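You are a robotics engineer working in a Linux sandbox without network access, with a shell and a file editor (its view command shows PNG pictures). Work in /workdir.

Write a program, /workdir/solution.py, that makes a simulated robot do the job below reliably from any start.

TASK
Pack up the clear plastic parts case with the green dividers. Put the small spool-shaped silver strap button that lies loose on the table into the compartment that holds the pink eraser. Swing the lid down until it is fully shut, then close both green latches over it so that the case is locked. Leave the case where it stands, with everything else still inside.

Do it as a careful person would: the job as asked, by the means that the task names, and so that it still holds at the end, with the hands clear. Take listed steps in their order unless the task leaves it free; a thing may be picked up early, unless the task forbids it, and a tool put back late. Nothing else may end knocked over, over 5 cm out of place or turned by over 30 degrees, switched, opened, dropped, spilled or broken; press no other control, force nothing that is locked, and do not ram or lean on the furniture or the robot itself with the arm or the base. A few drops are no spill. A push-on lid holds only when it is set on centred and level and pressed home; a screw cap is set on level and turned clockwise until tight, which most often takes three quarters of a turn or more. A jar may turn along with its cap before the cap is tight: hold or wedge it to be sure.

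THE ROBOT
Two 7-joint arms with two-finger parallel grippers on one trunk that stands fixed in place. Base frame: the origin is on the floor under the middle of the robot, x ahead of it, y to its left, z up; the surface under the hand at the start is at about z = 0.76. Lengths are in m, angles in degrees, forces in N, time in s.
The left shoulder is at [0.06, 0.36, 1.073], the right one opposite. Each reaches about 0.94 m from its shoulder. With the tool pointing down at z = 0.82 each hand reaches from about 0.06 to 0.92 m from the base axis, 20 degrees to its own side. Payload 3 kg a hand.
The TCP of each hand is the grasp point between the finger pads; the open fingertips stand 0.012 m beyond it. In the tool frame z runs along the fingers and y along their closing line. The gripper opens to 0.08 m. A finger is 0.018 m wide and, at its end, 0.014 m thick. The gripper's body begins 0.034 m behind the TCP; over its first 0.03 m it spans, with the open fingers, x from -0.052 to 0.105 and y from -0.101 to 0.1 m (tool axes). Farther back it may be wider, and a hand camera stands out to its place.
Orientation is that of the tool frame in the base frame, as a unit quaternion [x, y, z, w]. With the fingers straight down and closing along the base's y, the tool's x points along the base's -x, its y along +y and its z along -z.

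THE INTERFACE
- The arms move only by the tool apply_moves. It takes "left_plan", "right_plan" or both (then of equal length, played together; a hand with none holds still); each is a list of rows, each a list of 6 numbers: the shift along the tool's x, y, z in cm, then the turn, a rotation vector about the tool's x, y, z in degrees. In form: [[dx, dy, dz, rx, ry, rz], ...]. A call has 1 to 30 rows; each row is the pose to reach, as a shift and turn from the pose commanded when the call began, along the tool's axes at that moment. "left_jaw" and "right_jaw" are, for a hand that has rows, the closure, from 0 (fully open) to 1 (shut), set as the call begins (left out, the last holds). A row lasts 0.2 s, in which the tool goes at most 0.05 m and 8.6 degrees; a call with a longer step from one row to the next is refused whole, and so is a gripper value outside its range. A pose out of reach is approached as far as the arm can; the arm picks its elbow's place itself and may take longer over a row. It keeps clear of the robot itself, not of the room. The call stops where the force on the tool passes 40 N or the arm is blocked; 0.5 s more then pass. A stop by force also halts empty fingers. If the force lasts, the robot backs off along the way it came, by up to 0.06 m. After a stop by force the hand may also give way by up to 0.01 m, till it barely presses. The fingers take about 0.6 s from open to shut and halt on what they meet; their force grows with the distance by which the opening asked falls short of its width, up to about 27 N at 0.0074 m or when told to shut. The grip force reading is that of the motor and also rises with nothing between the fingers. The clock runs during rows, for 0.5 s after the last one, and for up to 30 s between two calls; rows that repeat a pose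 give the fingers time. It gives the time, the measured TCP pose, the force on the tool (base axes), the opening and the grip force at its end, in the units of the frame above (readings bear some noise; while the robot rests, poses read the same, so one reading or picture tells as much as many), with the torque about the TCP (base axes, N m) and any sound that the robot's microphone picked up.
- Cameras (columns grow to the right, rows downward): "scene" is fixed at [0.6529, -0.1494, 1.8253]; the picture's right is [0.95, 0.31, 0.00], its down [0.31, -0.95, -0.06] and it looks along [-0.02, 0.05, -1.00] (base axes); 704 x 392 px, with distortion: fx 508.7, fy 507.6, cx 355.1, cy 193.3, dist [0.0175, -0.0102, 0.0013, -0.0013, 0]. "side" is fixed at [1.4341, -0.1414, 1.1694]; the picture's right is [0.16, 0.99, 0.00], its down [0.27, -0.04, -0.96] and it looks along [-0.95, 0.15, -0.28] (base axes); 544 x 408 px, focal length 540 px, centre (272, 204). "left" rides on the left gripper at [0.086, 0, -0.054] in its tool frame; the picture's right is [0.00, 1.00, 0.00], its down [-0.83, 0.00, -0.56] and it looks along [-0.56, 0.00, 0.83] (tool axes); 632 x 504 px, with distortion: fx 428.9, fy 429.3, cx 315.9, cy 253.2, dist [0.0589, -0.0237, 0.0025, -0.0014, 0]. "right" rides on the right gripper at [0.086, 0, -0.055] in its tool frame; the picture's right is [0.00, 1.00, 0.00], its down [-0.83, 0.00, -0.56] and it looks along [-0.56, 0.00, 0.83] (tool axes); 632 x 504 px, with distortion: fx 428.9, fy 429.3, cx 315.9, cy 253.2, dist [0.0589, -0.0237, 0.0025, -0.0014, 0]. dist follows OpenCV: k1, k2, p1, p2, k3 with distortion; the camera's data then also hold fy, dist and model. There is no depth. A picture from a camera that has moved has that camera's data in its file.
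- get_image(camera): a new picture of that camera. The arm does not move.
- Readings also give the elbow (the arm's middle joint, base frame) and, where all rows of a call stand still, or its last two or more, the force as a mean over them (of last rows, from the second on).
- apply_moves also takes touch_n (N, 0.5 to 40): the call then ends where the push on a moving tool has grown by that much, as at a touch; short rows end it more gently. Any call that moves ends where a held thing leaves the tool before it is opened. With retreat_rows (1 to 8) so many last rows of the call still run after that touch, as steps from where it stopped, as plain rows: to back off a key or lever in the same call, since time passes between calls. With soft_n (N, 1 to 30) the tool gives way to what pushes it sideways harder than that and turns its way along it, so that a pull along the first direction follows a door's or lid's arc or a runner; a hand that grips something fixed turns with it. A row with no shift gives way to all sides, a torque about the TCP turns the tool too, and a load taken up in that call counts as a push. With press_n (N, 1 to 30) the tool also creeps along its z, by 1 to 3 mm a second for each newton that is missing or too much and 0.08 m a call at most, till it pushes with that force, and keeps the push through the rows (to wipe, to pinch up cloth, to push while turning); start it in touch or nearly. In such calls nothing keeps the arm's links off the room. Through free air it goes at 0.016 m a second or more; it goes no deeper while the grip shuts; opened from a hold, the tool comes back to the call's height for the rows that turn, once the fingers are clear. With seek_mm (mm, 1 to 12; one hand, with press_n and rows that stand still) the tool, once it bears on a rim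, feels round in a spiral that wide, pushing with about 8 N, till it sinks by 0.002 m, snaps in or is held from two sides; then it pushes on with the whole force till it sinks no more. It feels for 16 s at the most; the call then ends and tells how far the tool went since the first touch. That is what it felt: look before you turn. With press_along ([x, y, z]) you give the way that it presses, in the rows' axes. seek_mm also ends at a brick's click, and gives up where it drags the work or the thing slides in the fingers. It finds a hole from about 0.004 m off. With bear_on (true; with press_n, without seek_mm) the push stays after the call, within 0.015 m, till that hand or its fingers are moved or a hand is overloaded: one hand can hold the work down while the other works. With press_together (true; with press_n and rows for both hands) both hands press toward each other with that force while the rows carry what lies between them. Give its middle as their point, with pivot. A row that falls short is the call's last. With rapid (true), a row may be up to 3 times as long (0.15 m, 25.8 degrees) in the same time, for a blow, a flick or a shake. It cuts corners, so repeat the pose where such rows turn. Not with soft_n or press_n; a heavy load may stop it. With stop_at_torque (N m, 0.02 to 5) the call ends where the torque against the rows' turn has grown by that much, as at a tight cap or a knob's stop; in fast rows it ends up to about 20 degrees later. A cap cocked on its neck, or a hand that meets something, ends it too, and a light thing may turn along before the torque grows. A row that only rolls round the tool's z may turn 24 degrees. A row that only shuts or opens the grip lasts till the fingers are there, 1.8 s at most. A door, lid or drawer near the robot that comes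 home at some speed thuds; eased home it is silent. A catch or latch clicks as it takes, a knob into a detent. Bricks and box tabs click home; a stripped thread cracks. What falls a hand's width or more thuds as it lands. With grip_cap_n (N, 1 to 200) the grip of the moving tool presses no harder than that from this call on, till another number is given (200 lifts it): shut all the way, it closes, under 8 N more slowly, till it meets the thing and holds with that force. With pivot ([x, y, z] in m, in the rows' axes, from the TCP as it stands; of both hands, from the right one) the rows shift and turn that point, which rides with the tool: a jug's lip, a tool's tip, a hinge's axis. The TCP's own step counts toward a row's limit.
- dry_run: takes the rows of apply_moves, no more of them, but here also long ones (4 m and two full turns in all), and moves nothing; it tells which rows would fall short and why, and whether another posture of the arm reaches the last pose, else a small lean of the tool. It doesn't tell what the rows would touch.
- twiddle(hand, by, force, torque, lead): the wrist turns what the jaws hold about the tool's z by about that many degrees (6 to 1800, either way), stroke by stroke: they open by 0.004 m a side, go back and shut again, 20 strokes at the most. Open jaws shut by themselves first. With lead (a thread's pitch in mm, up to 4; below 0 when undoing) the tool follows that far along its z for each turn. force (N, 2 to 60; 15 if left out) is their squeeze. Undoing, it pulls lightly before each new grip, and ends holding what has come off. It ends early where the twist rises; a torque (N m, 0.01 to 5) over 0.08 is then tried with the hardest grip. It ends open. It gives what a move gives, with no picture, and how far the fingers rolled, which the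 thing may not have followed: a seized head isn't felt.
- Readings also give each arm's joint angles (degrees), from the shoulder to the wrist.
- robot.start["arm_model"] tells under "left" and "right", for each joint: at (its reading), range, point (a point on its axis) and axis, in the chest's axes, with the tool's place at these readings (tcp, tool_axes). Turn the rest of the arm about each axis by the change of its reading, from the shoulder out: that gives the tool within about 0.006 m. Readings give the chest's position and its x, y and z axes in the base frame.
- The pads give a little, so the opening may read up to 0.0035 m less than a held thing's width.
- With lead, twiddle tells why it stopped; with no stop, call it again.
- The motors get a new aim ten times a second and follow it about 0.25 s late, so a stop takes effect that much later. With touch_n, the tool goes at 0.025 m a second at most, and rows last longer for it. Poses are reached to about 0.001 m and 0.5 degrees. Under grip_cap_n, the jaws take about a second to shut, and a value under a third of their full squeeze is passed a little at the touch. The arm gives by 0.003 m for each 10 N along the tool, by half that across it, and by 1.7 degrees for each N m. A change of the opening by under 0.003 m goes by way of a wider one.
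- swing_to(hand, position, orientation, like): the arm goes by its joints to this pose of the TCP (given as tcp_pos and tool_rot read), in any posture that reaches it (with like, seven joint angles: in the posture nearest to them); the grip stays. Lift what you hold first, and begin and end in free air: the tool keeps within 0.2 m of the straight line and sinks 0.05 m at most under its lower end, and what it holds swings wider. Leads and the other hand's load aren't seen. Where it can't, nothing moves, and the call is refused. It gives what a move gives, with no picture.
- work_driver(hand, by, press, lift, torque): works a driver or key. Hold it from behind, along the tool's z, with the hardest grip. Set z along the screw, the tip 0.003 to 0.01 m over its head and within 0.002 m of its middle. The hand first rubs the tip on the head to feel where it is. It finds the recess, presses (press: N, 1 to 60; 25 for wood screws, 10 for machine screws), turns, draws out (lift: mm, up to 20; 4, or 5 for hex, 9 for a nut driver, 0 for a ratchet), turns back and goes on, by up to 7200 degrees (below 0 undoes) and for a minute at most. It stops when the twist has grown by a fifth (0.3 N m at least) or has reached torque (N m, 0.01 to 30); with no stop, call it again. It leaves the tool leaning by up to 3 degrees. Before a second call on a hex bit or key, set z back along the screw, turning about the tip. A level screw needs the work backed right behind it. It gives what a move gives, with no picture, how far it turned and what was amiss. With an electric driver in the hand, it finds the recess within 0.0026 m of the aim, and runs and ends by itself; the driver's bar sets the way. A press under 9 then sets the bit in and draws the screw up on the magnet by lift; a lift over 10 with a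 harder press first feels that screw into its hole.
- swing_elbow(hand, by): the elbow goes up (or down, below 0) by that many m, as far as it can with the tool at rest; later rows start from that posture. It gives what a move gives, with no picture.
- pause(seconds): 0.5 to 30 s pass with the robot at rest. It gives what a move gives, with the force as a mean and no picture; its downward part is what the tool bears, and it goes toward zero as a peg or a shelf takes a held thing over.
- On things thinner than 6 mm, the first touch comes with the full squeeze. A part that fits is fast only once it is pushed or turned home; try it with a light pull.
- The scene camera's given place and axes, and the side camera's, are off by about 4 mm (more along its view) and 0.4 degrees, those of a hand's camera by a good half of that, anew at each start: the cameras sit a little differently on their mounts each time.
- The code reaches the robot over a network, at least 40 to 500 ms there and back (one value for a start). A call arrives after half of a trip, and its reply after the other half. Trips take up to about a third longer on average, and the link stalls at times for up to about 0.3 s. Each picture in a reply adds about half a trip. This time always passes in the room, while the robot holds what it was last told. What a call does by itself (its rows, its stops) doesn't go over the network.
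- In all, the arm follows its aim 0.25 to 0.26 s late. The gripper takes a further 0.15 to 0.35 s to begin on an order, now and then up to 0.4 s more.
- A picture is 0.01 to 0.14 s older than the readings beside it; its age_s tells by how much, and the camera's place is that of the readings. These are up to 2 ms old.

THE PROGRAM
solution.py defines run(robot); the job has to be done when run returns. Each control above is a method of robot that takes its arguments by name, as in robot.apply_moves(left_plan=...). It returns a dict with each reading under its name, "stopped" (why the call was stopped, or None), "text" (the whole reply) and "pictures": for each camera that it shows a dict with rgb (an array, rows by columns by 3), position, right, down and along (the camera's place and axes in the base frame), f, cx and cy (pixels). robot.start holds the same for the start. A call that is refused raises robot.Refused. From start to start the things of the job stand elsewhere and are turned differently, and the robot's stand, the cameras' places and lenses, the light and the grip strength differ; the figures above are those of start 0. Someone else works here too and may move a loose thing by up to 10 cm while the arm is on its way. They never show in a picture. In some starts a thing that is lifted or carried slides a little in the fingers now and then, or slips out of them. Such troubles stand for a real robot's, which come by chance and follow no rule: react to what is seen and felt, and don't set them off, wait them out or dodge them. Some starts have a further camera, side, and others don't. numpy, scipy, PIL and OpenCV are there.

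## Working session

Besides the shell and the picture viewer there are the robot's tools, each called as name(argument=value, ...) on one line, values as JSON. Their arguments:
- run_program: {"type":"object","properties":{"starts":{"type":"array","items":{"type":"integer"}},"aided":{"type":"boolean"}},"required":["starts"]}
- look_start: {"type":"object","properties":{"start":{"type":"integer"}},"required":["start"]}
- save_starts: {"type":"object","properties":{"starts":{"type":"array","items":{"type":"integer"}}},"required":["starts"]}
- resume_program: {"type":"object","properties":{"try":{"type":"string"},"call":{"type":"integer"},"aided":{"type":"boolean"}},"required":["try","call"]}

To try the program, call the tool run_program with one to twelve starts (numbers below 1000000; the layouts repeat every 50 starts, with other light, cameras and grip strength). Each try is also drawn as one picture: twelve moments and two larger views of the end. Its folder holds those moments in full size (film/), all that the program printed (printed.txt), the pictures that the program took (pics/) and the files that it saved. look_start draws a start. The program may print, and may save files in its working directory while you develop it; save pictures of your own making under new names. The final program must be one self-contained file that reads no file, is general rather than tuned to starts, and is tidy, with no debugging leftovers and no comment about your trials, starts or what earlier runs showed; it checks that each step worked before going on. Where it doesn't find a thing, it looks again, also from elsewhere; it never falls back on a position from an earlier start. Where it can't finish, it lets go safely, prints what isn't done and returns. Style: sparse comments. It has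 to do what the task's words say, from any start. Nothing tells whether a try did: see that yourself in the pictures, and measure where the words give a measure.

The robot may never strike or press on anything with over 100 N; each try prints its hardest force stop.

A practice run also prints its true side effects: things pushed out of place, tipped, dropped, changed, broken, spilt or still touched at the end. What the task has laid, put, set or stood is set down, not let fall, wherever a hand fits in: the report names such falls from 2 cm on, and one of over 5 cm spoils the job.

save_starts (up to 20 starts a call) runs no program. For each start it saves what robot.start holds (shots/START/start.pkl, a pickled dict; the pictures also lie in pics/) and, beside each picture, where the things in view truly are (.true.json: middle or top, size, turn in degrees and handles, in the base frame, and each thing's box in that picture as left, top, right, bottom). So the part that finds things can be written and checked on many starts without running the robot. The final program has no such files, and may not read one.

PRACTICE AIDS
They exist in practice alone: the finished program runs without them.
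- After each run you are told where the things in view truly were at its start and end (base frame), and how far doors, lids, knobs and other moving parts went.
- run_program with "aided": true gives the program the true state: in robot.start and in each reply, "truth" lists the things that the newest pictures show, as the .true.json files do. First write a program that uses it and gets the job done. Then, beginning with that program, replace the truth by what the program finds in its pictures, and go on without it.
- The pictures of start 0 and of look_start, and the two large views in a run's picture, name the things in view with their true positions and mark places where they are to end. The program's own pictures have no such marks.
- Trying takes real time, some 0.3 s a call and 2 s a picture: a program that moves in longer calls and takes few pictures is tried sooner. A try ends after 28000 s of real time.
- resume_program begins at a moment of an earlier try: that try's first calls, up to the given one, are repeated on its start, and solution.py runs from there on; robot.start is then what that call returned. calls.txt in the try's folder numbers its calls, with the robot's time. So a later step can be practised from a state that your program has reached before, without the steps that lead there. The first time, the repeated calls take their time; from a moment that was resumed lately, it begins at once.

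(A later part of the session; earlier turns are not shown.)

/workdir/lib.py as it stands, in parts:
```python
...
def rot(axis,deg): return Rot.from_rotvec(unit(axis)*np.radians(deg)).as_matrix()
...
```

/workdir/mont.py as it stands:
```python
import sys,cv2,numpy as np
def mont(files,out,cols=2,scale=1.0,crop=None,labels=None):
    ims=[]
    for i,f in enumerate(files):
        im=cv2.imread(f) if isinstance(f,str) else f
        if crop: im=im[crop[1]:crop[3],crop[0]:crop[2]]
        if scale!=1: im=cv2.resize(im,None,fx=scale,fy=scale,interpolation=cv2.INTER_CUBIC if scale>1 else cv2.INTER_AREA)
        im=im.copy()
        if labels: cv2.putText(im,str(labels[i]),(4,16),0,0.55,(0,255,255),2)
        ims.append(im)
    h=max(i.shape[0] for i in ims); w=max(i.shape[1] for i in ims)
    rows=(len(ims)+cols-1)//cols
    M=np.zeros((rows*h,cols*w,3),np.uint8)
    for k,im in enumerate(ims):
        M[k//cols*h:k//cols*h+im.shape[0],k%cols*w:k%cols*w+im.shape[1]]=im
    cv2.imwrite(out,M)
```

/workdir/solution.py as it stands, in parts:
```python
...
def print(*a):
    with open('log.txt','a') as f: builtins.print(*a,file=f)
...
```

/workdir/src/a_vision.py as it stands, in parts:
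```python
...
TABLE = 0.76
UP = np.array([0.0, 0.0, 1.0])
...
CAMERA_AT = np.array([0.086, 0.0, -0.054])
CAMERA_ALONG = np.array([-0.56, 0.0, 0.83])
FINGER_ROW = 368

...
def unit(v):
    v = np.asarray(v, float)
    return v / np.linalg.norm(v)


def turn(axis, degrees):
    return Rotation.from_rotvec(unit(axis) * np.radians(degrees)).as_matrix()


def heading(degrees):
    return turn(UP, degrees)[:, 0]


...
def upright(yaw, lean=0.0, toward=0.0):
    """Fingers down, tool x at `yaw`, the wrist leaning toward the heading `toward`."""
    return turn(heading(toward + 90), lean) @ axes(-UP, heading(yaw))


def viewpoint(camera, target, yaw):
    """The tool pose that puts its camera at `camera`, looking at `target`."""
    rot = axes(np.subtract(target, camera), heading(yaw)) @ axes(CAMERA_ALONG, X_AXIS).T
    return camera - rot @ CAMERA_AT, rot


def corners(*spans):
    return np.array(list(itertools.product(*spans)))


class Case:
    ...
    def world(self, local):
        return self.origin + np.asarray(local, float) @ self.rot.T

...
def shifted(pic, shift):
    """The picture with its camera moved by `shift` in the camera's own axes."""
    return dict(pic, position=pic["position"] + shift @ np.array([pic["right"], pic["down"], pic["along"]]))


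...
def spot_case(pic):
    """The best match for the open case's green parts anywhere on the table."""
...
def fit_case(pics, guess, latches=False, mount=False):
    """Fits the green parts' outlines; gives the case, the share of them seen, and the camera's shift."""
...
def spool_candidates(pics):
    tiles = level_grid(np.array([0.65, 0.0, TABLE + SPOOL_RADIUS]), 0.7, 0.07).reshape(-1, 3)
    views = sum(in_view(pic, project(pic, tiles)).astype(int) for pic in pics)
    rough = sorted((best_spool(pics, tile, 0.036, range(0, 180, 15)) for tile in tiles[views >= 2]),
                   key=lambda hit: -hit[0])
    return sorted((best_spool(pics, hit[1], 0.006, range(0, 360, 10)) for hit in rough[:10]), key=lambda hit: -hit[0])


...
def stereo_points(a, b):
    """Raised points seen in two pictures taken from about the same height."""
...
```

```bash
cd /workdir && python -c "
from lib import *
st=pickle.load(open('shots/0/start.pkl','rb')); m=st['arm_model']['right']; print(m['at'],m['range'],m['axis'])"
cat > src/b_arm.py <<'E'


# ---------------------------------------------------------------- the arms

SHOULDERS = {"left": np.array([0.06, 0.36, 1.073]), "right": np.array([0.06, -0.36, 1.073])}
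FULL_OPENING, TIP = 0.08, 0.012
TRAVEL = TABLE + 0.23


def surface_points(*spans, gap=0.008):
    ticks = [np.linspace(a, b, 2 + int(abs(b - a) / gap)) for a, b in spans]
    points = corners(*ticks)
    return points[np.any([np.isin(points[:, i], span) for i, span in enumerate(spans)], 0)]


HAND = np.vstack([surface_points(*box) for box in (
    ((-0.022, 0.022), (-0.101, 0.101), (-0.075, -0.035)),
    ((-0.032, 0.032), (-0.103, 0.103), (-0.105, -0.075)),
    ((-0.052, -0.025), (-0.019, 0.019), (-0.082, -0.042)),
    ((0.064, 0.105), (-0.018, 0.018), (-0.085, -0.046)),
    ((-0.045, 0.045), (-0.045, 0.045), (-0.200, -0.105)))])


def finger_points(opening):
    half = opening / 2
    one = np.vstack([surface_points((-0.009, 0.009), (half, half + 0.014), (-0.008, TIP), gap=0.005),
                     surface_points((-0.0105, 0.0105), (half + 0.008, half + 0.026), (-0.035, -0.02))])
    return np.vstack([one, one * (1, -1, 1)])


class Arm:
    def __init__(self, robot, side):
        self.robot, self.side, self.shoulder = robot, side, SHOULDERS[side]
        self.reading = robot.start
        self.aim = None
        self.mount = np.zeros(3)
        model = robot.start["arm_model"][side]
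        sense = -np.sign(np.dot(model["axis"][6], np.asarray(model["tool_axes"])[2]))
        self.roll_range = np.sort(sense * np.array(model["range"][6]))

    def read(self, name):
        return self.reading[f"{self.side}_{name}"]

    def pose(self):
        return np.array(self.read("tcp_pos")), Rotation.from_quat(self.read("tool_rot")).as_matrix()

    def wrist_roll(self, pos, rot):
        """The roll that the last joint needs for this pose, and the tool's yaw counted to match it."""
        out = pos - 0.207 * rot[:, 2] - self.shoulder
        bearing = np.degrees(np.arctan2(out[1], out[0]))
        yaw = np.degrees(np.arctan2(rot[1, 0] + rot[0, 1], rot[0, 0] - rot[1, 1]))
        middle = self.roll_range.mean()
        roll = (yaw - bearing - middle) % 360 - 180 + middle
        return roll, roll + bearing

    def reaches(self, pos, rot):
        wrist = pos - 0.207 * rot[:, 2] - self.shoulder
        along = wrist @ rot[:, 2]
        stretch = np.hypot(np.sqrt(wrist @ wrist - along * along) - 0.088, along)
        roll = self.wrist_roll(pos, rot)[0]
        return 0.25 < stretch < 0.708 and self.roll_range[0] + 4 < roll < self.roll_range[1] - 4

    def path(self, start, poses, step, angle):
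        out = []
        for (p0, r0), (p1, r1) in zip([start, *poses], poses):
            spin = self.wrist_roll(p1, r1)[1] - self.wrist_roll(p0, r0)[1]
            tilt = Rotation.from_matrix(r0.T @ turn(UP, -spin) @ r1).as_rotvec()
            sweep = np.hypot(spin, np.degrees(np.linalg.norm(tilt)))
            count = max(1, int(np.ceil(max(np.linalg.norm(p1 - p0) / step, sweep / angle))))
            for t in np.arange(1, count + 1) / count:
                out.append((p0 + t * (p1 - p0), turn(UP, t * spin) @ r0 @ Rotation.from_rotvec(t * tilt).as_matrix()))
        return out

    def plan(self, start, poses):
        p0, r0 = start
        rows = [np.r_[(p - p0) @ r0 * 100, Rotation.from_matrix(r0.T @ r).as_rotvec(degrees=True)] for p, r in poses]
        return {f"{self.side}_plan": [row.tolist() for row in rows]}

    def move(self, *poses, opening=None, step=0.045, settle=2, pressing=False, **options):
        """Goes through the poses; tells whether it got there. `pressing`: the tool is held off its last aim."""
        start = self.aim if pressing and self.aim else self.pose()
        path = self.path(start, poses, step, 7.5)
        path += path[-1:] * settle
        if opening is not None:
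            options[f"{self.side}_jaw"] = float(np.clip(1 - opening / FULL_OPENING, 0, 1))
        for first in range(0, len(path), 30):
            rows = path[first:first + 30]
            self.reading = self.robot.apply_moves(**self.plan(start, rows), **options)
            start = self.aim = rows[-1]
            if self.reading["stopped"] or "out of reach" in self.reading["text"]:
                self.aim = None
                return False
        return True

    def travel(self, pos, rot, opening=None, height=TRAVEL):
        """Goes to the pose by way of a height that clears what is on the table."""
        here, held = self.pose()
        via = []
        if here[2] < height - 0.01:
            via.append((self.raised(here, held, height), held))
        if pos[2] < height - 0.01:
            via.append((self.raised(pos, rot, height), rot))
        return self.move(*via, (pos, rot), opening=opening)

    @staticmethod
    def raised(pos, rot, height):
        return np.array([pos[0], pos[1], height])

    def park(self):
        self.travel(np.array([0.42, 1.17 * self.shoulder[1], 1.1]), upright(180))

    def grip(self, opening, rows=5):
        self.move(self.pose(), opening=opening, settle=rows)

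    def heard(self, sound):
        return any(line.startswith("heard") and sound in line for line in self.reading["text"].splitlines())

    def look(self):
        pic = self.robot.get_image(camera=self.side)["pictures"][self.side]
        return shifted(dict(pic, clear_rows=FINGER_ROW), self.mount)

    def look_at(self, target, height, yaw):
        """A picture of `target` from as nearly above as the arm reaches."""
        inward = unit((self.shoulder - target) * (1, 1, 0))
        for back in np.arange(0, 0.4, 0.02):
            camera = target + UP * height + inward * back
            pose = viewpoint(camera, target + heading(yaw) * 0.15 * height, yaw)
            if self.reaches(*pose):
                break
        self.travel(*pose, opening=FULL_OPENING, height=min(TRAVEL, pose[0][2]))
        return self.look()
E
cat > src/dev.py <<'E'


import builtins, pickle, time
np.set_printoptions(precision=4, suppress=True, linewidth=200)
def log(*a):
    with open('log.txt', 'a') as f: builtins.print(*a, file=f)
def tr(r):
    out = []
    for t in r.get('truth', []):
        if t['name'] in ('parts case lid', 'green latch'): out.append(t.get('now'))
        elif t['name'] in ('parts case', 'strap button'): out.append((*t['centre'][:3 if t['name'][0] == 's' else 2], t['yaw']))
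    return out or ''
class Spy:
    def __init__(s, r): s.r, s.start, s.Refused, s.n, s.k = r, r.start, r.Refused, 0, 0
    def __getattr__(s, name): return getattr(s.r, name)
    def apply_moves(s, **kw):
        r = s.r.apply_moves(**kw); s.k += 1; h = 'left' if 'left_plan' in kw else 'right'
        extra = [l[:150] for l in r['text'].split('\n') if not l.startswith(('left_', 'right_', 'chest', 'clock', 'left joints', 'right joints'))]
        R = Rotation.from_quat(r[h + '_tool_rot']).as_matrix()
        log(f"#{s.k} {h[0]} t={r['clock']} n={len(kw[h + '_plan'])} p={r[h + '_tcp_pos']} z={np.round(R[:2, 2], 2)} q7={r[h + '_joint angles'][6]} F={r[h + '_ft_force']} op={r[h + '_opening']} g={r[h + '_grip_force']}", *extra, tr(r))
        return r
    def dry_run(s, **kw):
        r = s.r.dry_run(**kw); s.k += 1; log(f'#{s.k} dry', r['text'][:300].replace('\n', ' | ')); return r
    def get_image(s, camera):
        r = s.r.get_image(camera=camera); s.k += 1
        p = dict(r['pictures'][camera], truth=r.get('truth'))
        if camera in ('left', 'right'): p['clear_rows'] = FINGER_ROW; p['tcp'] = r[camera + '_tcp_pos']; p['quat'] = r[camera + '_tool_rot']
        pickle.dump(p, open(f'p{s.n:02d}.pkl', 'wb')); log(f'#{s.k} pic p{s.n:02d} {camera}', tr(r)); s.n += 1
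        return r
def watch(name, show):
    f = globals()[name]
    def g(*a, **k):
        t0 = time.process_time(); r = f(*a, **k); log(f'  {name} {time.process_time() - t0:.1f}s', show(r)); return r
    globals()[name] = g
watch('fit_case', lambda r: (r[0].origin[:2], round(r[0].yaw, 2), np.round(r[0].latches, 1), round(float(r[1]), 2), np.round(r[2] * 1000, 1)))
E
cat > src/x1.py <<'E'
def run(robot):
    robot=Spy(robot); L,R=Arm(robot,'left'),Arm(robot,'right')
    p=robot.start['pictures']['scene']; case=fit_case([p],spot_case(p))[0]
    log('truth',tr(robot.start),L.roll_range,R.roll_range)
    L.travel(np.array([0.4,0.3,1.08]),upright(180))
    pics=[R.look_at(case.world((0,0.035,0.02)),0.30,case.yaw+y) for y in (180,0)]
    for p in pics: fit_case([p],case)
    fit_case(pics,case,mount=True)
    R.park()
    for i,x in enumerate(np.arange(0.34,0.80,0.055)):
        y=0.17+0.06*(i%2); cam=np.array([x,y,TABLE+0.32])
        for ahead in np.arange(0.05,0.4,0.02):
            pose=viewpoint(cam,np.array([x+ahead,y,TABLE]),180)
            if L.reaches(*pose): break
        L.travel(*pose,opening=0.08,height=0); L.look()
E
cat src/a_vision.py src/b_arm.py src/dev.py src/x1.py > solution.py && python -c "import solution"
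```

```text
[5.86, -26.94, 5.68, 133.91, 2.69, 72.96, 10.16] [[-164.0, 164.0], [-99.0, 99.0], [-164.0, 164.0], [6.0, 174.0], [-164.0, 164.0], [-33.0, 179.0], [-209.0, 119.0]] [[0.0, 0.0, 1.0], [-0.1021, 0.9948, 0.0], [-0.4508, -0.0463, 0.8914], [-0.1894, 0.9809, -0.0449], [0.9411, 0.1682, -0.2934], [-0.176, 0.9844, 0.0], [-0.0004, 0.0, -1.0]]
```

run_program(starts=[48,12,6], aided=true)

```text
start 48: the program crashed; ended at 6 s after 3 calls; force stops 0; side effects: none; picture: runs/010_start48/film.png
truly, at the start (base frame, m): strap button middle [0.889, 0.204, 0.768], turned -13.0 degrees; parts case middle [0.66, -0.216, 0.777], turned 176.0 degrees; parts case lid middle [0.655, -0.299, 0.857], turned to 100.0 degrees (shut 0.0, open 115.0); green latch middle [0.744, -0.131, 0.776], turned to 80.0 degrees (shut 0.0, open 80.0); green latch middle [0.581, -0.121, 0.776], turned to 80.0 degrees (shut 0.0, open 80.0); tuner power key middle [0.429, -0.349, 0.843], slid to -0.0 (shut 0.0, open 0.002); clip-on tuner middle [0.432, -0.365, 0.825], turned 176.0 degrees; b string tuning key middle [0.508, -0.319, 0.82], turned to -0.0 degrees (shut 0.0, open 360.0); g string tuning key middle [0.471, -0.316, 0.811], turned to -0.0 degrees (shut 0.0, open 360.0); high e string tuning key middle [0.545, -0.321, 0.828], turned to -0.0 degrees (shut 0.0, open 360.0); spray cap middle [0.526, -0.051, 0.876], turned 180.0 degrees; spare neck tuning key middle [0.519, 0.341, 0.843], turned to 0.0 degrees (shut 0.0, open 360.0); a string tuning key middle [0.501, -0.429, 0.82], turned to 0.0 degrees (shut 0.0, open 360.0); spray button middle [0.526, -0.051, 0.877], slid to -0.0 (shut 0.0, open 0.004); d string tuning key middle [0.464, -0.427, 0.811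], turned to 0.0 degrees (shut 0.0, open 360.0); low e string tuning key middle [0.538, -0.432, 0.828], turned to 0.0 degrees (shut 0.0, open 360.0)
truly, at the end (base frame, m): strap button middle [0.889, 0.204, 0.768], turned -13.0 degrees; parts case middle [0.66, -0.216, 0.777], turned 176.0 degrees; parts case lid middle [0.655, -0.299, 0.857], turned to 100.0 degrees (shut 0.0, open 115.0); green latch middle [0.744, -0.131, 0.776], turned to 80.0 degrees (shut 0.0, open 80.0); green latch middle [0.581, -0.121, 0.776], turned to 80.0 degrees (shut 0.0, open 80.0); bone saddle middle [0.682, -0.195, 0.765], turned 172.0 degrees; spray cap middle [0.526, -0.051, 0.876], turned 180.0 degrees; spray button middle [0.526, -0.051, 0.877], slid to -0.0 (shut 0.0, open 0.004); pink eraser middle [0.605, -0.176, 0.77], turned 168.0 degrees; bone saddle middle [0.681, -0.245, 0.765], turned 178.0 degrees; bridge pin middle [0.751, -0.191, 0.767], turned -104.0 degrees; bridge pin middle [0.748, -0.245, 0.767], turned -84.0 degrees; bone nut middle [0.59, -0.242, 0.767], turned -172.0 degrees; high e string tuning key middle [0.545, -0.321, 0.828], turned to -0.0 degrees (shut 0.0, open 360.0); spare neck tuning key middle [0.449, 0.315, 0.831], turned to 0.0 degrees (shut 0.0, open 360.0); spare neck tuning key middle [0.484, 0.328, 0.837], turned to 0.0 degrees (shut 0.0, open 360.0)
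truly, parts that move: parts case lid turns from 0 (shut) to 115 (open) degrees: 100 at the start, 100 to 100 on the way, 100 at the end; green latch turns from 0 (shut) to 80 (open) degrees: 80 at the start, 80 to 80 on the way, 80 at the end; green latch turns from 0 (shut) to 80 (open) degrees: 80 at the start, 80 to 80 on the way, 80 at the end; tuner power key slides from 0 (shut) to 2 (open) mm: -0 at the start, -0 to -0 on the way, -0 at the end; b string tuning key turns from 0 (shut) to 360 (open) degrees: -0 at the start, -0 to -0 on the way, -0 at the end; g string tuning key turns from 0 (shut) to 360 (open) degrees: -0 at the start, -0 to -0 on the way, -0 at the end; high e string tuning key turns from 0 (shut) to 360 (open) degrees: -0 at the start, -0 to -0 on the way, -0 at the end; spare neck tuning key turns from 0 (shut) to 360 (open) degrees: 0 at the start, 0 to 0 on the way, 0 at the end
Traceback (most recent call last):
  File "solution.py", line 497, in run
    pics=[R.look_at(case.world((0,0.035,0.02)),0.30,case.yaw+y) for y in (180,0)]
          ~~~~~~~~~^^^^^^^^^^^^^^^^^^^^^^^^^^^^^^^^^^^^^^^^^^^^
  File "solution.py", line 456, in look_at
    return self.look()
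           ~~~~~~~~~^^
  File "solution.py", line 444, in look
    pic = self.robot.get_image(camera=self.side)["pictures"][self.side]
          ~~~~~~~~~~~~~~~~~~~~^^^^^^^^^^^^^^^^^^
  File "solution.py", line 483, in get_image
    if camera in ('left', 'right'): p['clear_rows'] = FINGER_ROW; p['tcp'] = r[camera + '_tcp_pos']; p['quat'] = r[camera + '_tool_rot']
                                                                             ~^^^^^^^^^^^^^^^^^^^^^
KeyError: 'right_tcp_pos'

start 12: the program crashed; ended at 5 s after 3 calls; force stops 0; side effects: none; picture: runs/010_start12/film.png
truly, at the start (base frame, m): strap button middle [0.568, 0.278, 0.767], turned -9.0 degrees; parts case middle [0.71, -0.216, 0.777], turned 176.0 degrees; parts case lid middle [0.705, -0.299, 0.857], turned to 100.0 degrees (shut 0.0, open 115.0); green latch middle [0.794, -0.131, 0.776], turned to 80.0 degrees (shut 0.0, open 80.0); green latch middle [0.631, -0.121, 0.776], turned to 80.0 degrees (shut 0.0, open 80.0); tuner power key middle [0.479, -0.349, 0.843], slid to -0.0 (shut 0.0, open 0.002); clip-on tuner middle [0.482, -0.365, 0.825], turned 176.0 degrees; low e string tuning key middle [0.588, -0.431, 0.828], turned to 0.0 degrees (shut 0.0, open 360.0); a string tuning key middle [0.551, -0.429, 0.82], turned to 0.0 degrees (shut 0.0, open 360.0); d string tuning key middle [0.514, -0.426, 0.811], turned to 0.0 degrees (shut 0.0, open 360.0); high e string tuning key middle [0.595, -0.321, 0.828], turned to -0.0 degrees (shut 0.0, open 360.0); b string tuning key middle [0.559, -0.318, 0.82], turned to -0.0 degrees (shut 0.0, open 360.0); g string tuning key middle [0.522, -0.316, 0.811], turned to -0.0 degrees (shut 0.0, open 360.0);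 spray cap middle [0.576, -0.05, 0.876], turned -180.0 degrees; spray button middle [0.576, -0.05, 0.877], slid to -0.0 (shut 0.0, open 0.004); neck rest middle [0.686, -0.382, 0.808], turned 176.0 degrees
truly, at the end (base frame, m): strap button middle [0.568, 0.278, 0.767], turned -9.0 degrees; parts case middle [0.71, -0.216, 0.777], turned 176.0 degrees; parts case lid middle [0.705, -0.299, 0.857], turned to 100.0 degrees (shut 0.0, open 115.0); green latch middle [0.794, -0.131, 0.776], turned to 80.0 degrees (shut 0.0, open 80.0); green latch middle [0.631, -0.121, 0.776], turned to 80.0 degrees (shut 0.0, open 80.0); bone saddle middle [0.732, -0.195, 0.765], turned 172.0 degrees; pink eraser middle [0.655, -0.176, 0.77], turned 168.0 degrees; high e string tuning key middle [0.595, -0.321, 0.828], turned to -0.0 degrees (shut 0.0, open 360.0); bone saddle middle [0.731, -0.245, 0.765], turned 178.0 degrees; spray cap middle [0.576, -0.05, 0.876], turned -180.0 degrees; spray button middle [0.576, -0.05, 0.877], slid to -0.0 (shut 0.0, open 0.004); bone nut middle [0.64, -0.241, 0.767], turned -172.0 degrees; bridge pin middle [0.801, -0.191, 0.767], turned -104.0 degrees; bridge pin middle [0.798, -0.245, 0.767], turned -83.0 degrees; b string tuning key middle [0.559, -0.318, 0.82], turned to -0.0 degrees (shut 0.0, open 360.0); neck rest middle [0.686, -0.382, 0.808], turned 176.0 degrees
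truly, parts that move: parts case lid turns from 0 (shut) to 115 (open) degrees: 100 at the start, 100 to 100 on the way, 100 at the end; green latch turns from 0 (shut) to 80 (open) degrees: 80 at the start, 80 to 80 on the way, 80 at the end; green latch turns from 0 (shut) to 80 (open) degrees: 80 at the start, 80 to 80 on the way, 80 at the end; tuner power key slides from 0 (shut) to 2 (open) mm: -0 at the start, -0 to -0 on the way, -0 at the end; low e string tuning key turns from 0 (shut) to 360 (open) degrees: 0 at the start, 0 to 0 on the way, 0 at the end; a string tuning key turns from 0 (shut) to 360 (open) degrees: 0 at the start, 0 to 0 on the way, 0 at the end; d string tuning key turns from 0 (shut) to 360 (open) degrees: 0 at the start, 0 to 0 on the way, 0 at the end; high e string tuning key turns from 0 (shut) to 360 (open) degrees: -0 at the start, -0 to -0 on the way, -0 at the end
Traceback (most recent call last):
  File "solution.py", line 497, in run
    pics=[R.look_at(case.world((0,0.035,0.02)),0.30,case.yaw+y) for y in (180,0)]
          ~~~~~~~~~^^^^^^^^^^^^^^^^^^^^^^^^^^^^^^^^^^^^^^^^^^^^
  File "solution.py", line 456, in look_at
    return self.look()
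           ~~~~~~~~~^^
  File "solution.py", line 444, in look
    pic = self.robot.get_image(camera=self.side)["pictures"][self.side]
          ~~~~~~~~~~~~~~~~~~~~^^^^^^^^^^^^^^^^^^
  File "solution.py", line 483, in get_image
    if camera in ('left', 'right'): p['clear_rows'] = FINGER_ROW; p['tcp'] = r[camera + '_tcp_pos']; p['quat'] = r[camera + '_tool_rot']
                                                                             ~^^^^^^^^^^^^^^^^^^^^^
KeyError: 'right_tcp_pos'

start 6: the program crashed; ended at 6 s after 3 calls; force stops 0; side effects: none; picture: runs/010_start6/film.png
truly, at the start (base frame, m): strap button middle [0.496, 0.225, 0.767], turned -154.0 degrees; parts case middle [0.66, -0.216, 0.777], turned 176.0 degrees; parts case lid middle [0.655, -0.299, 0.857], turned to 100.0 degrees (shut 0.0, open 115.0); green latch middle [0.744, -0.131, 0.776], turned to 80.0 degrees (shut 0.0, open 80.0); green latch middle [0.581, -0.121, 0.776], turned to 80.0 degrees (shut 0.0, open 80.0); spray cap middle [0.526, -0.05, 0.876], turned -180.0 degrees; spray button middle [0.526, -0.05, 0.877], slid to -0.0 (shut 0.0, open 0.004); high e string tuning key middle [0.545, -0.321, 0.828], turned to -0.0 degrees (shut 0.0, open 360.0); low e string tuning key middle [0.538, -0.431, 0.828], turned to 0.0 degrees (shut 0.0, open 360.0); tuner power key middle [0.429, -0.349, 0.843], slid to -0.0 (shut 0.0, open 0.002); b string tuning key middle [0.509, -0.318, 0.82], turned to -0.0 degrees (shut 0.0, open 360.0); polish spray bottle middle [0.526, -0.05, 0.812], turned -180.0 degrees; a string tuning key middle [0.501, -0.429, 0.82], turned to 0.0 degrees (shut 0.0, open 360.0); clip-on tuner middle [0.432, -0.365, 0.825], turned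 176.0 degrees; g string tuning key middle [0.472, -0.316, 0.811], turned to -0.0 degrees (shut 0.0, open 360.0); neck rest middle [0.636, -0.382, 0.808], turned 176.0 degrees
truly, at the end (base frame, m): strap button middle [0.496, 0.225, 0.767], turned -154.0 degrees; parts case middle [0.66, -0.216, 0.777], turned 176.0 degrees; parts case lid middle [0.655, -0.299, 0.857], turned to 100.0 degrees (shut 0.0, open 115.0); green latch middle [0.744, -0.131, 0.776], turned to 80.0 degrees (shut 0.0, open 80.0); green latch middle [0.581, -0.121, 0.776], turned to 80.0 degrees (shut 0.0, open 80.0); bone saddle middle [0.682, -0.195, 0.765], turned 172.0 degrees; bone saddle middle [0.681, -0.245, 0.765], turned 178.0 degrees; pink eraser middle [0.605, -0.176, 0.77], turned 168.0 degrees; bridge pin middle [0.751, -0.191, 0.767], turned -104.0 degrees; spray cap middle [0.526, -0.05, 0.876], turned -180.0 degrees; spray button middle [0.526, -0.05, 0.877], slid to -0.0 (shut 0.0, open 0.004); bridge pin middle [0.748, -0.245, 0.767], turned -83.0 degrees; bone nut middle [0.59, -0.241, 0.767], turned -172.0 degrees; high e string tuning key middle [0.545, -0.321, 0.828], turned to -0.0 degrees (shut 0.0, open 360.0); spare neck tuning key middle [0.449, 0.315, 0.831], turned to 0.0 degrees (shut 0.0, open 360.0); spare neck tuning key middle [0.484, 0.328, 0.837], turned to 0.0 degrees (shut 0.0, open 360.0)
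truly, parts that move: parts case lid turns from 0 (shut) to 115 (open) degrees: 100 at the start, 100 to 100 on the way, 100 at the end; green latch turns from 0 (shut) to 80 (open) degrees: 80 at the start, 80 to 80 on the way, 80 at the end; green latch turns from 0 (shut) to 80 (open) degrees: 80 at the start, 80 to 80 on the way, 80 at the end; spray button slides from 0 (shut) to 4 (open) mm: -0 at the start, -0 to -0 on the way, -0 at the end; high e string tuning key turns from 0 (shut) to 360 (open) degrees: -0 at the start, -0 to -0 on the way, -0 at the end; low e string tuning key turns from 0 (shut) to 360 (open) degrees: 0 at the start, 0 to 0 on the way, 0 at the end; tuner power key slides from 0 (shut) to 2 (open) mm: -0 at the start, -0 to -0 on the way, -0 at the end; b string tuning key turns from 0 (shut) to 360 (open) degrees: -0 at the start, -0 to -0 on the way, -0 at the end
Traceback (most recent call last):
  File "solution.py", line 497, in run
    pics=[R.look_at(case.world((0,0.035,0.02)),0.30,case.yaw+y) for y in (180,0)]
          ~~~~~~~~~^^^^^^^^^^^^^^^^^^^^^^^^^^^^^^^^^^^^^^^^^^^^
  File "solution.py", line 456, in look_at
    return self.look()
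           ~~~~~~~~~^^
  File "solution.py", line 444, in look
    pic = self.robot.get_image(camera=self.side)["pictures"][self.side]
          ~~~~~~~~~~~~~~~~~~~~^^^^^^^^^^^^^^^^^^
  File "solution.py", line 483, in get_image
    if camera in ('left', 'right'): p['clear_rows'] = FINGER_ROW; p['tcp'] = r[camera + '_tcp_pos']; p['quat'] = r[camera + '_tool_rot']
                                                                             ~^^^^^^^^^^^^^^^^^^^^^
KeyError: 'right_tcp_pos'
```

```bash
cd /workdir && sed -i "s/; p\['tcp'\] = r\[camera + '_tcp_pos'\]; p\['quat'\] = r\[camera + '_tool_rot'\]//" src/dev.py && cat src/a_vision.py src/b_arm.py src/dev.py src/x1.py > solution.py && python -c "import solution"
```

```text
(no output)
```

run_program(starts=[48], aided=true)

```text
start 48: the program ran to its end; ended at 40 s after 24 calls; force stops 0; side effects: none; picture: runs/011_start48/film.png
truly, at the start (base frame, m): strap button middle [0.889, 0.204, 0.768], turned -13.0 degrees; parts case middle [0.66, -0.216, 0.777], turned 176.0 degrees; parts case lid middle [0.655, -0.299, 0.857], turned to 100.0 degrees (shut 0.0, open 115.0); green latch middle [0.744, -0.131, 0.776], turned to 80.0 degrees (shut 0.0, open 80.0); green latch middle [0.581, -0.121, 0.776], turned to 80.0 degrees (shut 0.0, open 80.0); tuner power key middle [0.429, -0.349, 0.843], slid to -0.0 (shut 0.0, open 0.002); clip-on tuner middle [0.432, -0.365, 0.825], turned 176.0 degrees; b string tuning key middle [0.508, -0.319, 0.82], turned to -0.0 degrees (shut 0.0, open 360.0); g string tuning key middle [0.471, -0.316, 0.811], turned to -0.0 degrees (shut 0.0, open 360.0); high e string tuning key middle [0.545, -0.321, 0.828], turned to -0.0 degrees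 (shut 0.0, open 360.0); spray cap middle [0.526, -0.051, 0.876], turned 180.0 degrees; spare neck tuning key middle [0.519, 0.341, 0.843], turned to 0.0 degrees (shut 0.0, open 360.0); a string tuning key middle [0.501, -0.429, 0.82], turned to 0.0 degrees (shut 0.0, open 360.0); spray button middle [0.526, -0.051, 0.877], slid to -0.0 (shut 0.0, open 0.004); d string tuning key middle [0.464, -0.427, 0.811], turned to 0.0 degrees (shut 0.0, open 360.0); low e string tuning key middle [0.538, -0.432, 0.828], turned to 0.0 degrees (shut 0.0, open 360.0)
truly, at the end (base frame, m): strap button middle [0.889, 0.204, 0.768], turned -13.0 degrees; parts case middle [0.66, -0.216, 0.777], turned 176.0 degrees; parts case lid middle [0.655, -0.299, 0.857], turned to 100.0 degrees (shut 0.0, open 115.0); green latch middle [0.744, -0.131, 0.776], turned to 80.0 degrees (shut 0.0, open 80.0); green latch middle [0.581, -0.121, 0.776], turned to 80.0 degrees (shut 0.0, open 80.0); tuner power key middle [0.429, -0.349, 0.843], slid to -0.0 (shut 0.0, open 0.002); clip-on tuner middle [0.432, -0.365, 0.825], turned 176.0 degrees; glue cap middle [1.077, 0.108, 0.865], turned -175.0 degrees; a string tuning key middle [0.501, -0.429, 0.82], turned to 0.0 degrees (shut 0.0, open 360.0); d string tuning key middle [0.464, -0.427, 0.811], turned to 0.0 degrees (shut 0.0, open 360.0); low e string tuning key middle [0.538, -0.432, 0.828], turned to 0.0 degrees (shut 0.0, open 360.0); bent guitar side middle [0.84, 0.389, 0.82], turned -176.0 degrees; pebble middle [0.955, 0.096, 0.765], turned 178.0 degrees; b string tuning key middle [0.508, -0.319, 0.82], turned to -0.0 degrees (shut 0.0, open 360.0); g string tuning key middle [0.471, -0.316, 0.811], turned to -0.0 degrees (shut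 0.0, open 360.0); high e string tuning key middle [0.545, -0.321, 0.828], turned to -0.0 degrees (shut 0.0, open 360.0)
truly, parts that move: parts case lid turns from 0 (shut) to 115 (open) degrees: 100 at the start, 100 to 100 on the way, 100 at the end; green latch turns from 0 (shut) to 80 (open) degrees: 80 at the start, 80 to 80 on the way, 80 at the end; green latch turns from 0 (shut) to 80 (open) degrees: 80 at the start, 80 to 80 on the way, 80 at the end; tuner power key slides from 0 (shut) to 2 (open) mm: -0 at the start, -0 to -0 on the way, -0 at the end; b string tuning key turns from 0 (shut) to 360 (open) degrees: -0 at the start, -0 to -0 on the way, -0 at the end; g string tuning key turns from 0 (shut) to 360 (open) degrees: -0 at the start, -0 to -0 on the way, -0 at the end; high e string tuning key turns from 0 (shut) to 360 (open) degrees: -0 at the start, -0 to -0 on the way, -0 at the end; spare neck tuning key turns from 0 (shut) to 360 (open) degrees: 0 at the start, 0 to 0 on the way, 0 at the end
```

```bash
cd /workdir && cut -c1-230 runs/011_start48/log.txt
```

```text
  fit_case 0.2s (array([ 0.6601, -0.2042]), np.float64(-3.29), array([80., 80.]), 0.89, array([0., 0., 0.]))
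truth [(0.889, 0.204, 0.768, -13.0), (0.66, -0.216, 176.0), 100.0, 80.0, 80.0] [-209.  119.] [-119.  209.]
#1 l t=2.7 n=8 p=[0.4011, 0.3006, 1.0803] z=[0. 0.] q7=10.5 F=[-0.9, 0.1, -0.2] op=0.0799 g=0.0 [(0.889, 0.204, 0.768, -13.0), (0.66, -0.216, 176.0), 100.0, 80.0, 80.0]
#2 r t=5.7 n=10 p=[0.6747, -0.1748, 0.9838] z=[-0.63  0.05] q7=19.5 F=[0.1, 0.2, -0.2] op=0.0801 g=0.1 [(0.889, 0.204, 0.768, -13.0), (0.66, -0.216, 176.0), 100.0, 80.0, 80.0]
#3 pic p00 right [(0.889, 0.204, 0.768, -13.0), (0.66, -0.216, 176.0), 100.0, 80.0, 80.0]
#4 r t=12.2 n=26 p=[0.6369, -0.1669, 0.9819] z=[ 0.67 -0.04] q7=-83.3 F=[0.0, -0.7, -0.1] op=0.0801 g=0.1 [(0.889, 0.204, 0.768, -13.0), (0.66, -0.216, 176.0), 100.0, 80.0, 80.0]
#5 pic p01 right [(0.889, 0.204, 0.768, -13.0), (0.66, -0.216, 176.0), 100.0, 80.0, 80.0]
  fit_case 0.2s (array([ 0.6607, -0.2181]), np.float64(-3.87), array([80., 80.]), 0.9, array([0., 0., 0.]))
  fit_case 0.2s (array([ 0.661 , -0.2132]), np.float64(-3.68), array([80., 80.]), 0.87, array([0., 0., 0.]))
  fit_case 0.5s (array([ 0.6609, -0.2156]), np.float64(-3.77), array([80., 80.]), 0.87, array([2.4, 0.1, 0.8]))
#6 r t=19.8 n=27 p=[0.4192, -0.4215, 1.0993] z=[0. 0.] q7=-11.9 F=[0.2, 0.6, -0.4] op=0.0801 g=0.1 [(0.889, 0.204, 0.768, -13.0), (0.66, -0.216, 176.0), 100.0, 80.0, 80.0]
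#7 l t=21.9 n=6 p=[0.3941, 0.1708, 0.9934] z=[-0.42  0.  ] q7=19.1 F=[0.3, 0.9, 0.0] op=0.0799 g=0.1 [(0.889, 0.204, 0.768, -13.0), (0.66, -0.216, 176.0), 100.0, 80.0, 80.0]
#8 pic p02 left [(0.889, 0.204, 0.768, -13.0), (0.66, -0.216, 176.0), 100.0, 80.0, 80.0]
#9 l t=24.0 n=4 p=[0.4513, 0.2297, 0.9944] z=[-0.43 -0.  ] q7=12.2 F=[-0.5, 0.6, 0.4] op=0.0799 g=0.0 [(0.889, 0.204, 0.768, -13.0), (0.66, -0.216, 176.0), 100.0, 80.0, 80.0]
#10 pic p03 left [(0.889, 0.204, 0.768, -13.0), (0.66, -0.216, 176.0), 100.0, 80.0, 80.0]
#11 l t=26.1 n=4 p=[0.505, 0.168, 0.9937] z=[-0.43 -0.  ] q7=16.8 F=[0.2, 0.0, -0.4] op=0.0799 g=0.1 [(0.889, 0.204, 0.768, -13.0), (0.66, -0.216, 176.0), 100.0, 80.0, 80.0]
#12 pic p04 left [(0.889, 0.204, 0.768, -13.0), (0.66, -0.216, 176.0), 100.0, 80.0, 80.0]
#13 l t=28.2 n=4 p=[0.5595, 0.2302, 0.9944] z=[-0.42  0.  ] q7=10.8 F=[0.1, 0.5, 0.0] op=0.0799 g=0.1 [(0.889, 0.204, 0.768, -13.0), (0.66, -0.216, 176.0), 100.0, 80.0, 80.0]
#14 pic p05 left [(0.889, 0.204, 0.768, -13.0), (0.66, -0.216, 176.0), 100.0, 80.0, 80.0]
#15 l t=30.3 n=4 p=[0.6154, 0.1712, 0.9966] z=[-0.43 -0.  ] q7=15.0 F=[0.9, 0.2, 0.3] op=0.0799 g=0.0 [(0.889, 0.204, 0.768, -13.0), (0.66, -0.216, 176.0), 100.0, 80.0, 80.0]
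#16 pic p06 left [(0.889, 0.204, 0.768, -13.0), (0.66, -0.216, 176.0), 100.0, 80.0, 80.0]
#17 l t=32.5 n=4 p=[0.6684, 0.2285, 0.9958] z=[-0.42  0.  ] q7=9.9 F=[-0.2, -0.5, 0.0] op=0.0799 g=0.0 [(0.889, 0.204, 0.768, -13.0), (0.66, -0.216, 176.0), 100.0, 80.0, 80.0]
#18 pic p07 left [(0.889, 0.204, 0.768, -13.0), (0.66, -0.216, 176.0), 100.0, 80.0, 80.0]
#19 l t=34.6 n=4 p=[0.7295, 0.1703, 0.9981] z=[-0.37  0.  ] q7=14.6 F=[-0.8, 0.5, -1.3] op=0.0799 g=0.0 [(0.889, 0.204, 0.768, -13.0), (0.66, -0.216, 176.0), 100.0, 80.0, 80.0]
#20 pic p08 left [(0.889, 0.204, 0.768, -13.0), (0.66, -0.216, 176.0), 100.0, 80.0, 80.0]
#21 l t=36.9 n=5 p=[0.8062, 0.2295, 1.0199] z=[-0.06  0.  ] q7=9.3 F=[-0.1, -0.5, -0.9] op=0.0799 g=0.2 [(0.889, 0.204, 0.768, -13.0), (0.66, -0.216, 176.0), 100.0, 80.0, 80.0]
#22 pic p09 left [(0.889, 0.204, 0.768, -13.0), (0.66, -0.216, 176.0), 100.0, 80.0, 80.0]
#23 l t=39.2 n=5 p=[0.8793, 0.1701, 1.0532] z=[ 0.28 -0.  ] q7=14.0 F=[-0.1, 0.3, -0.1] op=0.0799 g=0.0 [(0.889, 0.204, 0.768, -13.0), (0.66, -0.216, 176.0), 100.0, 80.0, 80.0]
#24 pic p10 left [(0.889, 0.204, 0.768, -13.0), (0.66, -0.216, 176.0), 100.0, 80.0, 80.0]
```

```bash
cd /workdir && cat > t10.py <<'E'
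import sys,pickle,json,time,numpy as np; sys.path.insert(0,'src')
from a_vision import *
from mont import mont
np.set_printoptions(precision=3,suppress=True,linewidth=160)
d=sys.argv[1]; pics=[pickle.load(open(f'{d}/p{i:02d}.pkl','rb')) for i in range(2,11)]
t0=time.time(); c=spool_candidates(pics); print([(round(a,2),b[:2],y) for a,b,y in c[:5]],time.time()-t0)
t0=time.time(); P=[stereo_points(a,b) for a,b in zip(pics,pics[1:])]; print(time.time()-t0,[np.median(p[:,2]).round(4) for p in P])
def hm(P):
    H=np.zeros((350,450),np.float32); ij=((P[:,:2]-[0.25,-0.15])/0.002).astype(int); ok=(ij>=0).all(1)&(ij<[450,350]).all(1)
    np.maximum.at(H,(ij[ok,1],ij[ok,0]),P[ok,2]-0.75); im=cv2.applyColorMap(np.clip(H/0.2*255,0,255).astype(np.uint8),cv2.COLORMAP_TURBO); im[H==0]=0; return im[::-1]
mont([hm(p) for p in P]+[hm(np.vstack(P))],'v/a.png',3,1.1)
mont([p['rgb'][:380,:,::-1] for p in pics],'v/b.png',3,0.6)
E
python t10.py runs/011_start48
```

```text
[(0.52, array([0.95 , 0.099]), 0.0), (0.43, array([ 0.534, -0.027]), 170.0), (0.42, array([0.686, 0.032]), 330.0), (0.41, array([0.576, 0.092]), 330.0), (0.41, array([0.408, 0.   ]), 150.0)] 17.94135570526123
2.9559504985809326 [np.float64(0.7566), np.float64(0.76), np.float64(0.7566), np.float64(0.76), np.float64(0.76), np.float64(0.7578), np.float64(0.7577), np.float64(0.7564)]
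```

View /workdir/v/a.png

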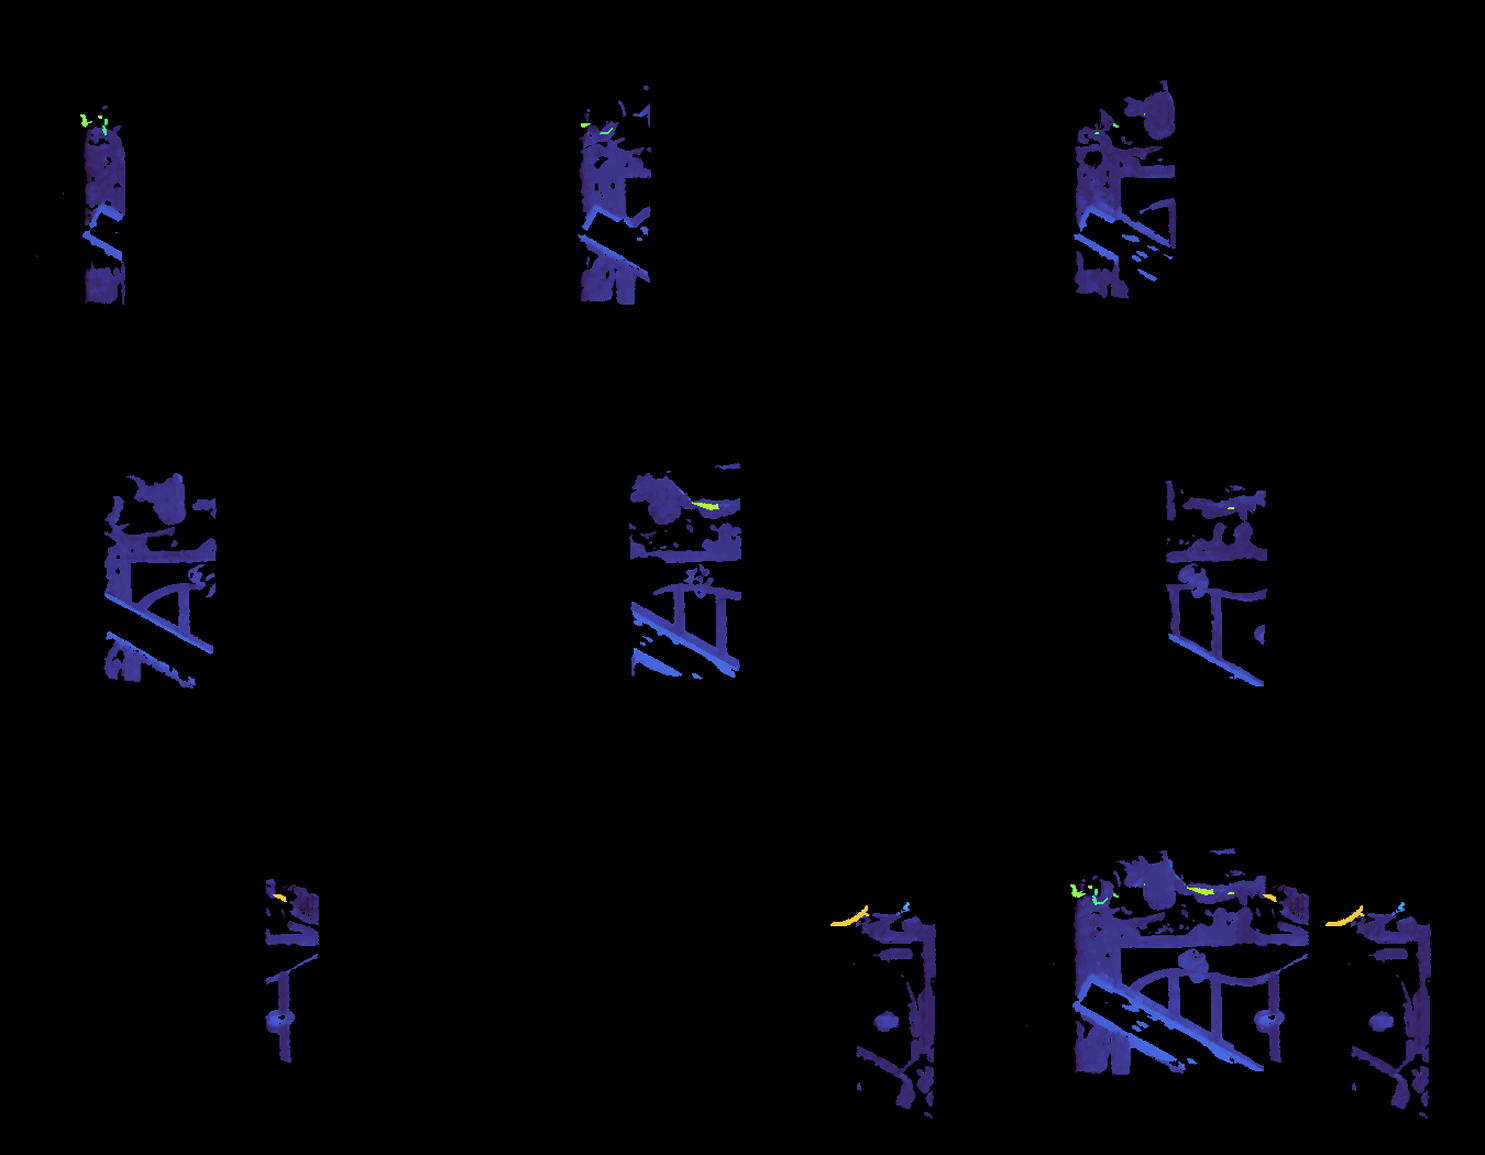

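View /workdir/v/b.png

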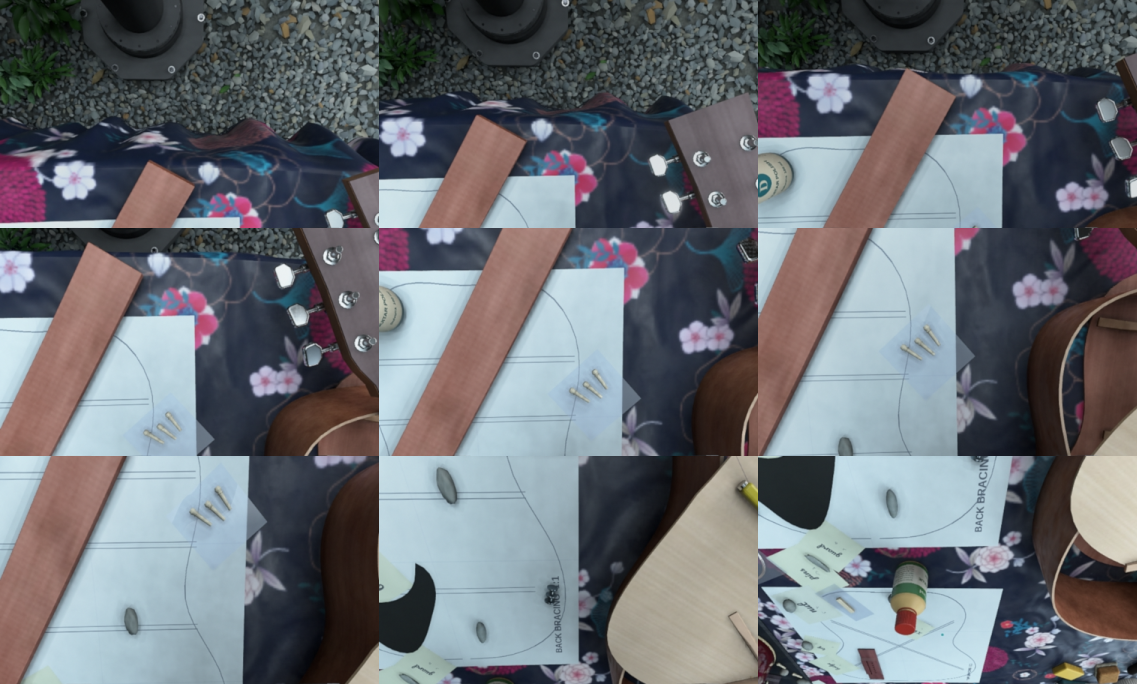

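```bash
cd /workdir && python - <<'E'
import re
s=open('src/b_arm.py').read()
i=s.index('    def look_at(')
s=s[:i]+'''    def look_at(self, target, yaw, height=0.24):
        """A picture with `target` in the middle of the part that the fingers leave clear."""
        inward = unit((self.shoulder - target) * (1, 1, 0))
        pos = target + UP * height + heading(yaw) * (0.47 * (height + 0.054) - CAMERA_AT[0])
        while not self.reaches(pos, upright(yaw)) and (self.shoulder - pos) @ inward > 0.4:
            pos = pos + 0.01 * inward
        self.travel(pos, upright(yaw))
        return self.look()
'''
open('src/b_arm.py','w').write(s)
s=open('src/a_vision.py').read()
i=s.index('def viewpoint'); j=s.index('def corners')
s=s[:i]+s[j:]
s=s.replace("CAMERA_ALONG = np.array([-0.56, 0.0, 0.83])\n","")
open('src/a_vision.py','w').write(s)
E
cat > src/x1.py <<'E'
def run(robot):
    robot=Spy(robot); L,R=Arm(robot,'left'),Arm(robot,'right')
    p=robot.start['pictures']['scene']; case=fit_case([p],spot_case(p))[0]
    log('truth',tr(robot.start),L.roll_range,R.roll_range)
    L.travel(np.array([0.38,0.3,1.05]),upright(180))
    pics=[R.look_at(case.world((0,0.035,0.02)),case.yaw+y) for y in (180,0)]
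    for p in pics: fit_case([p],case)
    fit_case(pics,case,mount=True)
    R.park()
    for i,x in enumerate(np.linspace(0.36,0.83,9)):
        L.travel(np.array([x,0.2+0.06*(i%2),TABLE+0.27]),upright(180)); L.look()
E
cat src/a_vision.py src/b_arm.py src/dev.py src/x1.py > solution.py && python -c "import solution"
```

```text
(no output)
```

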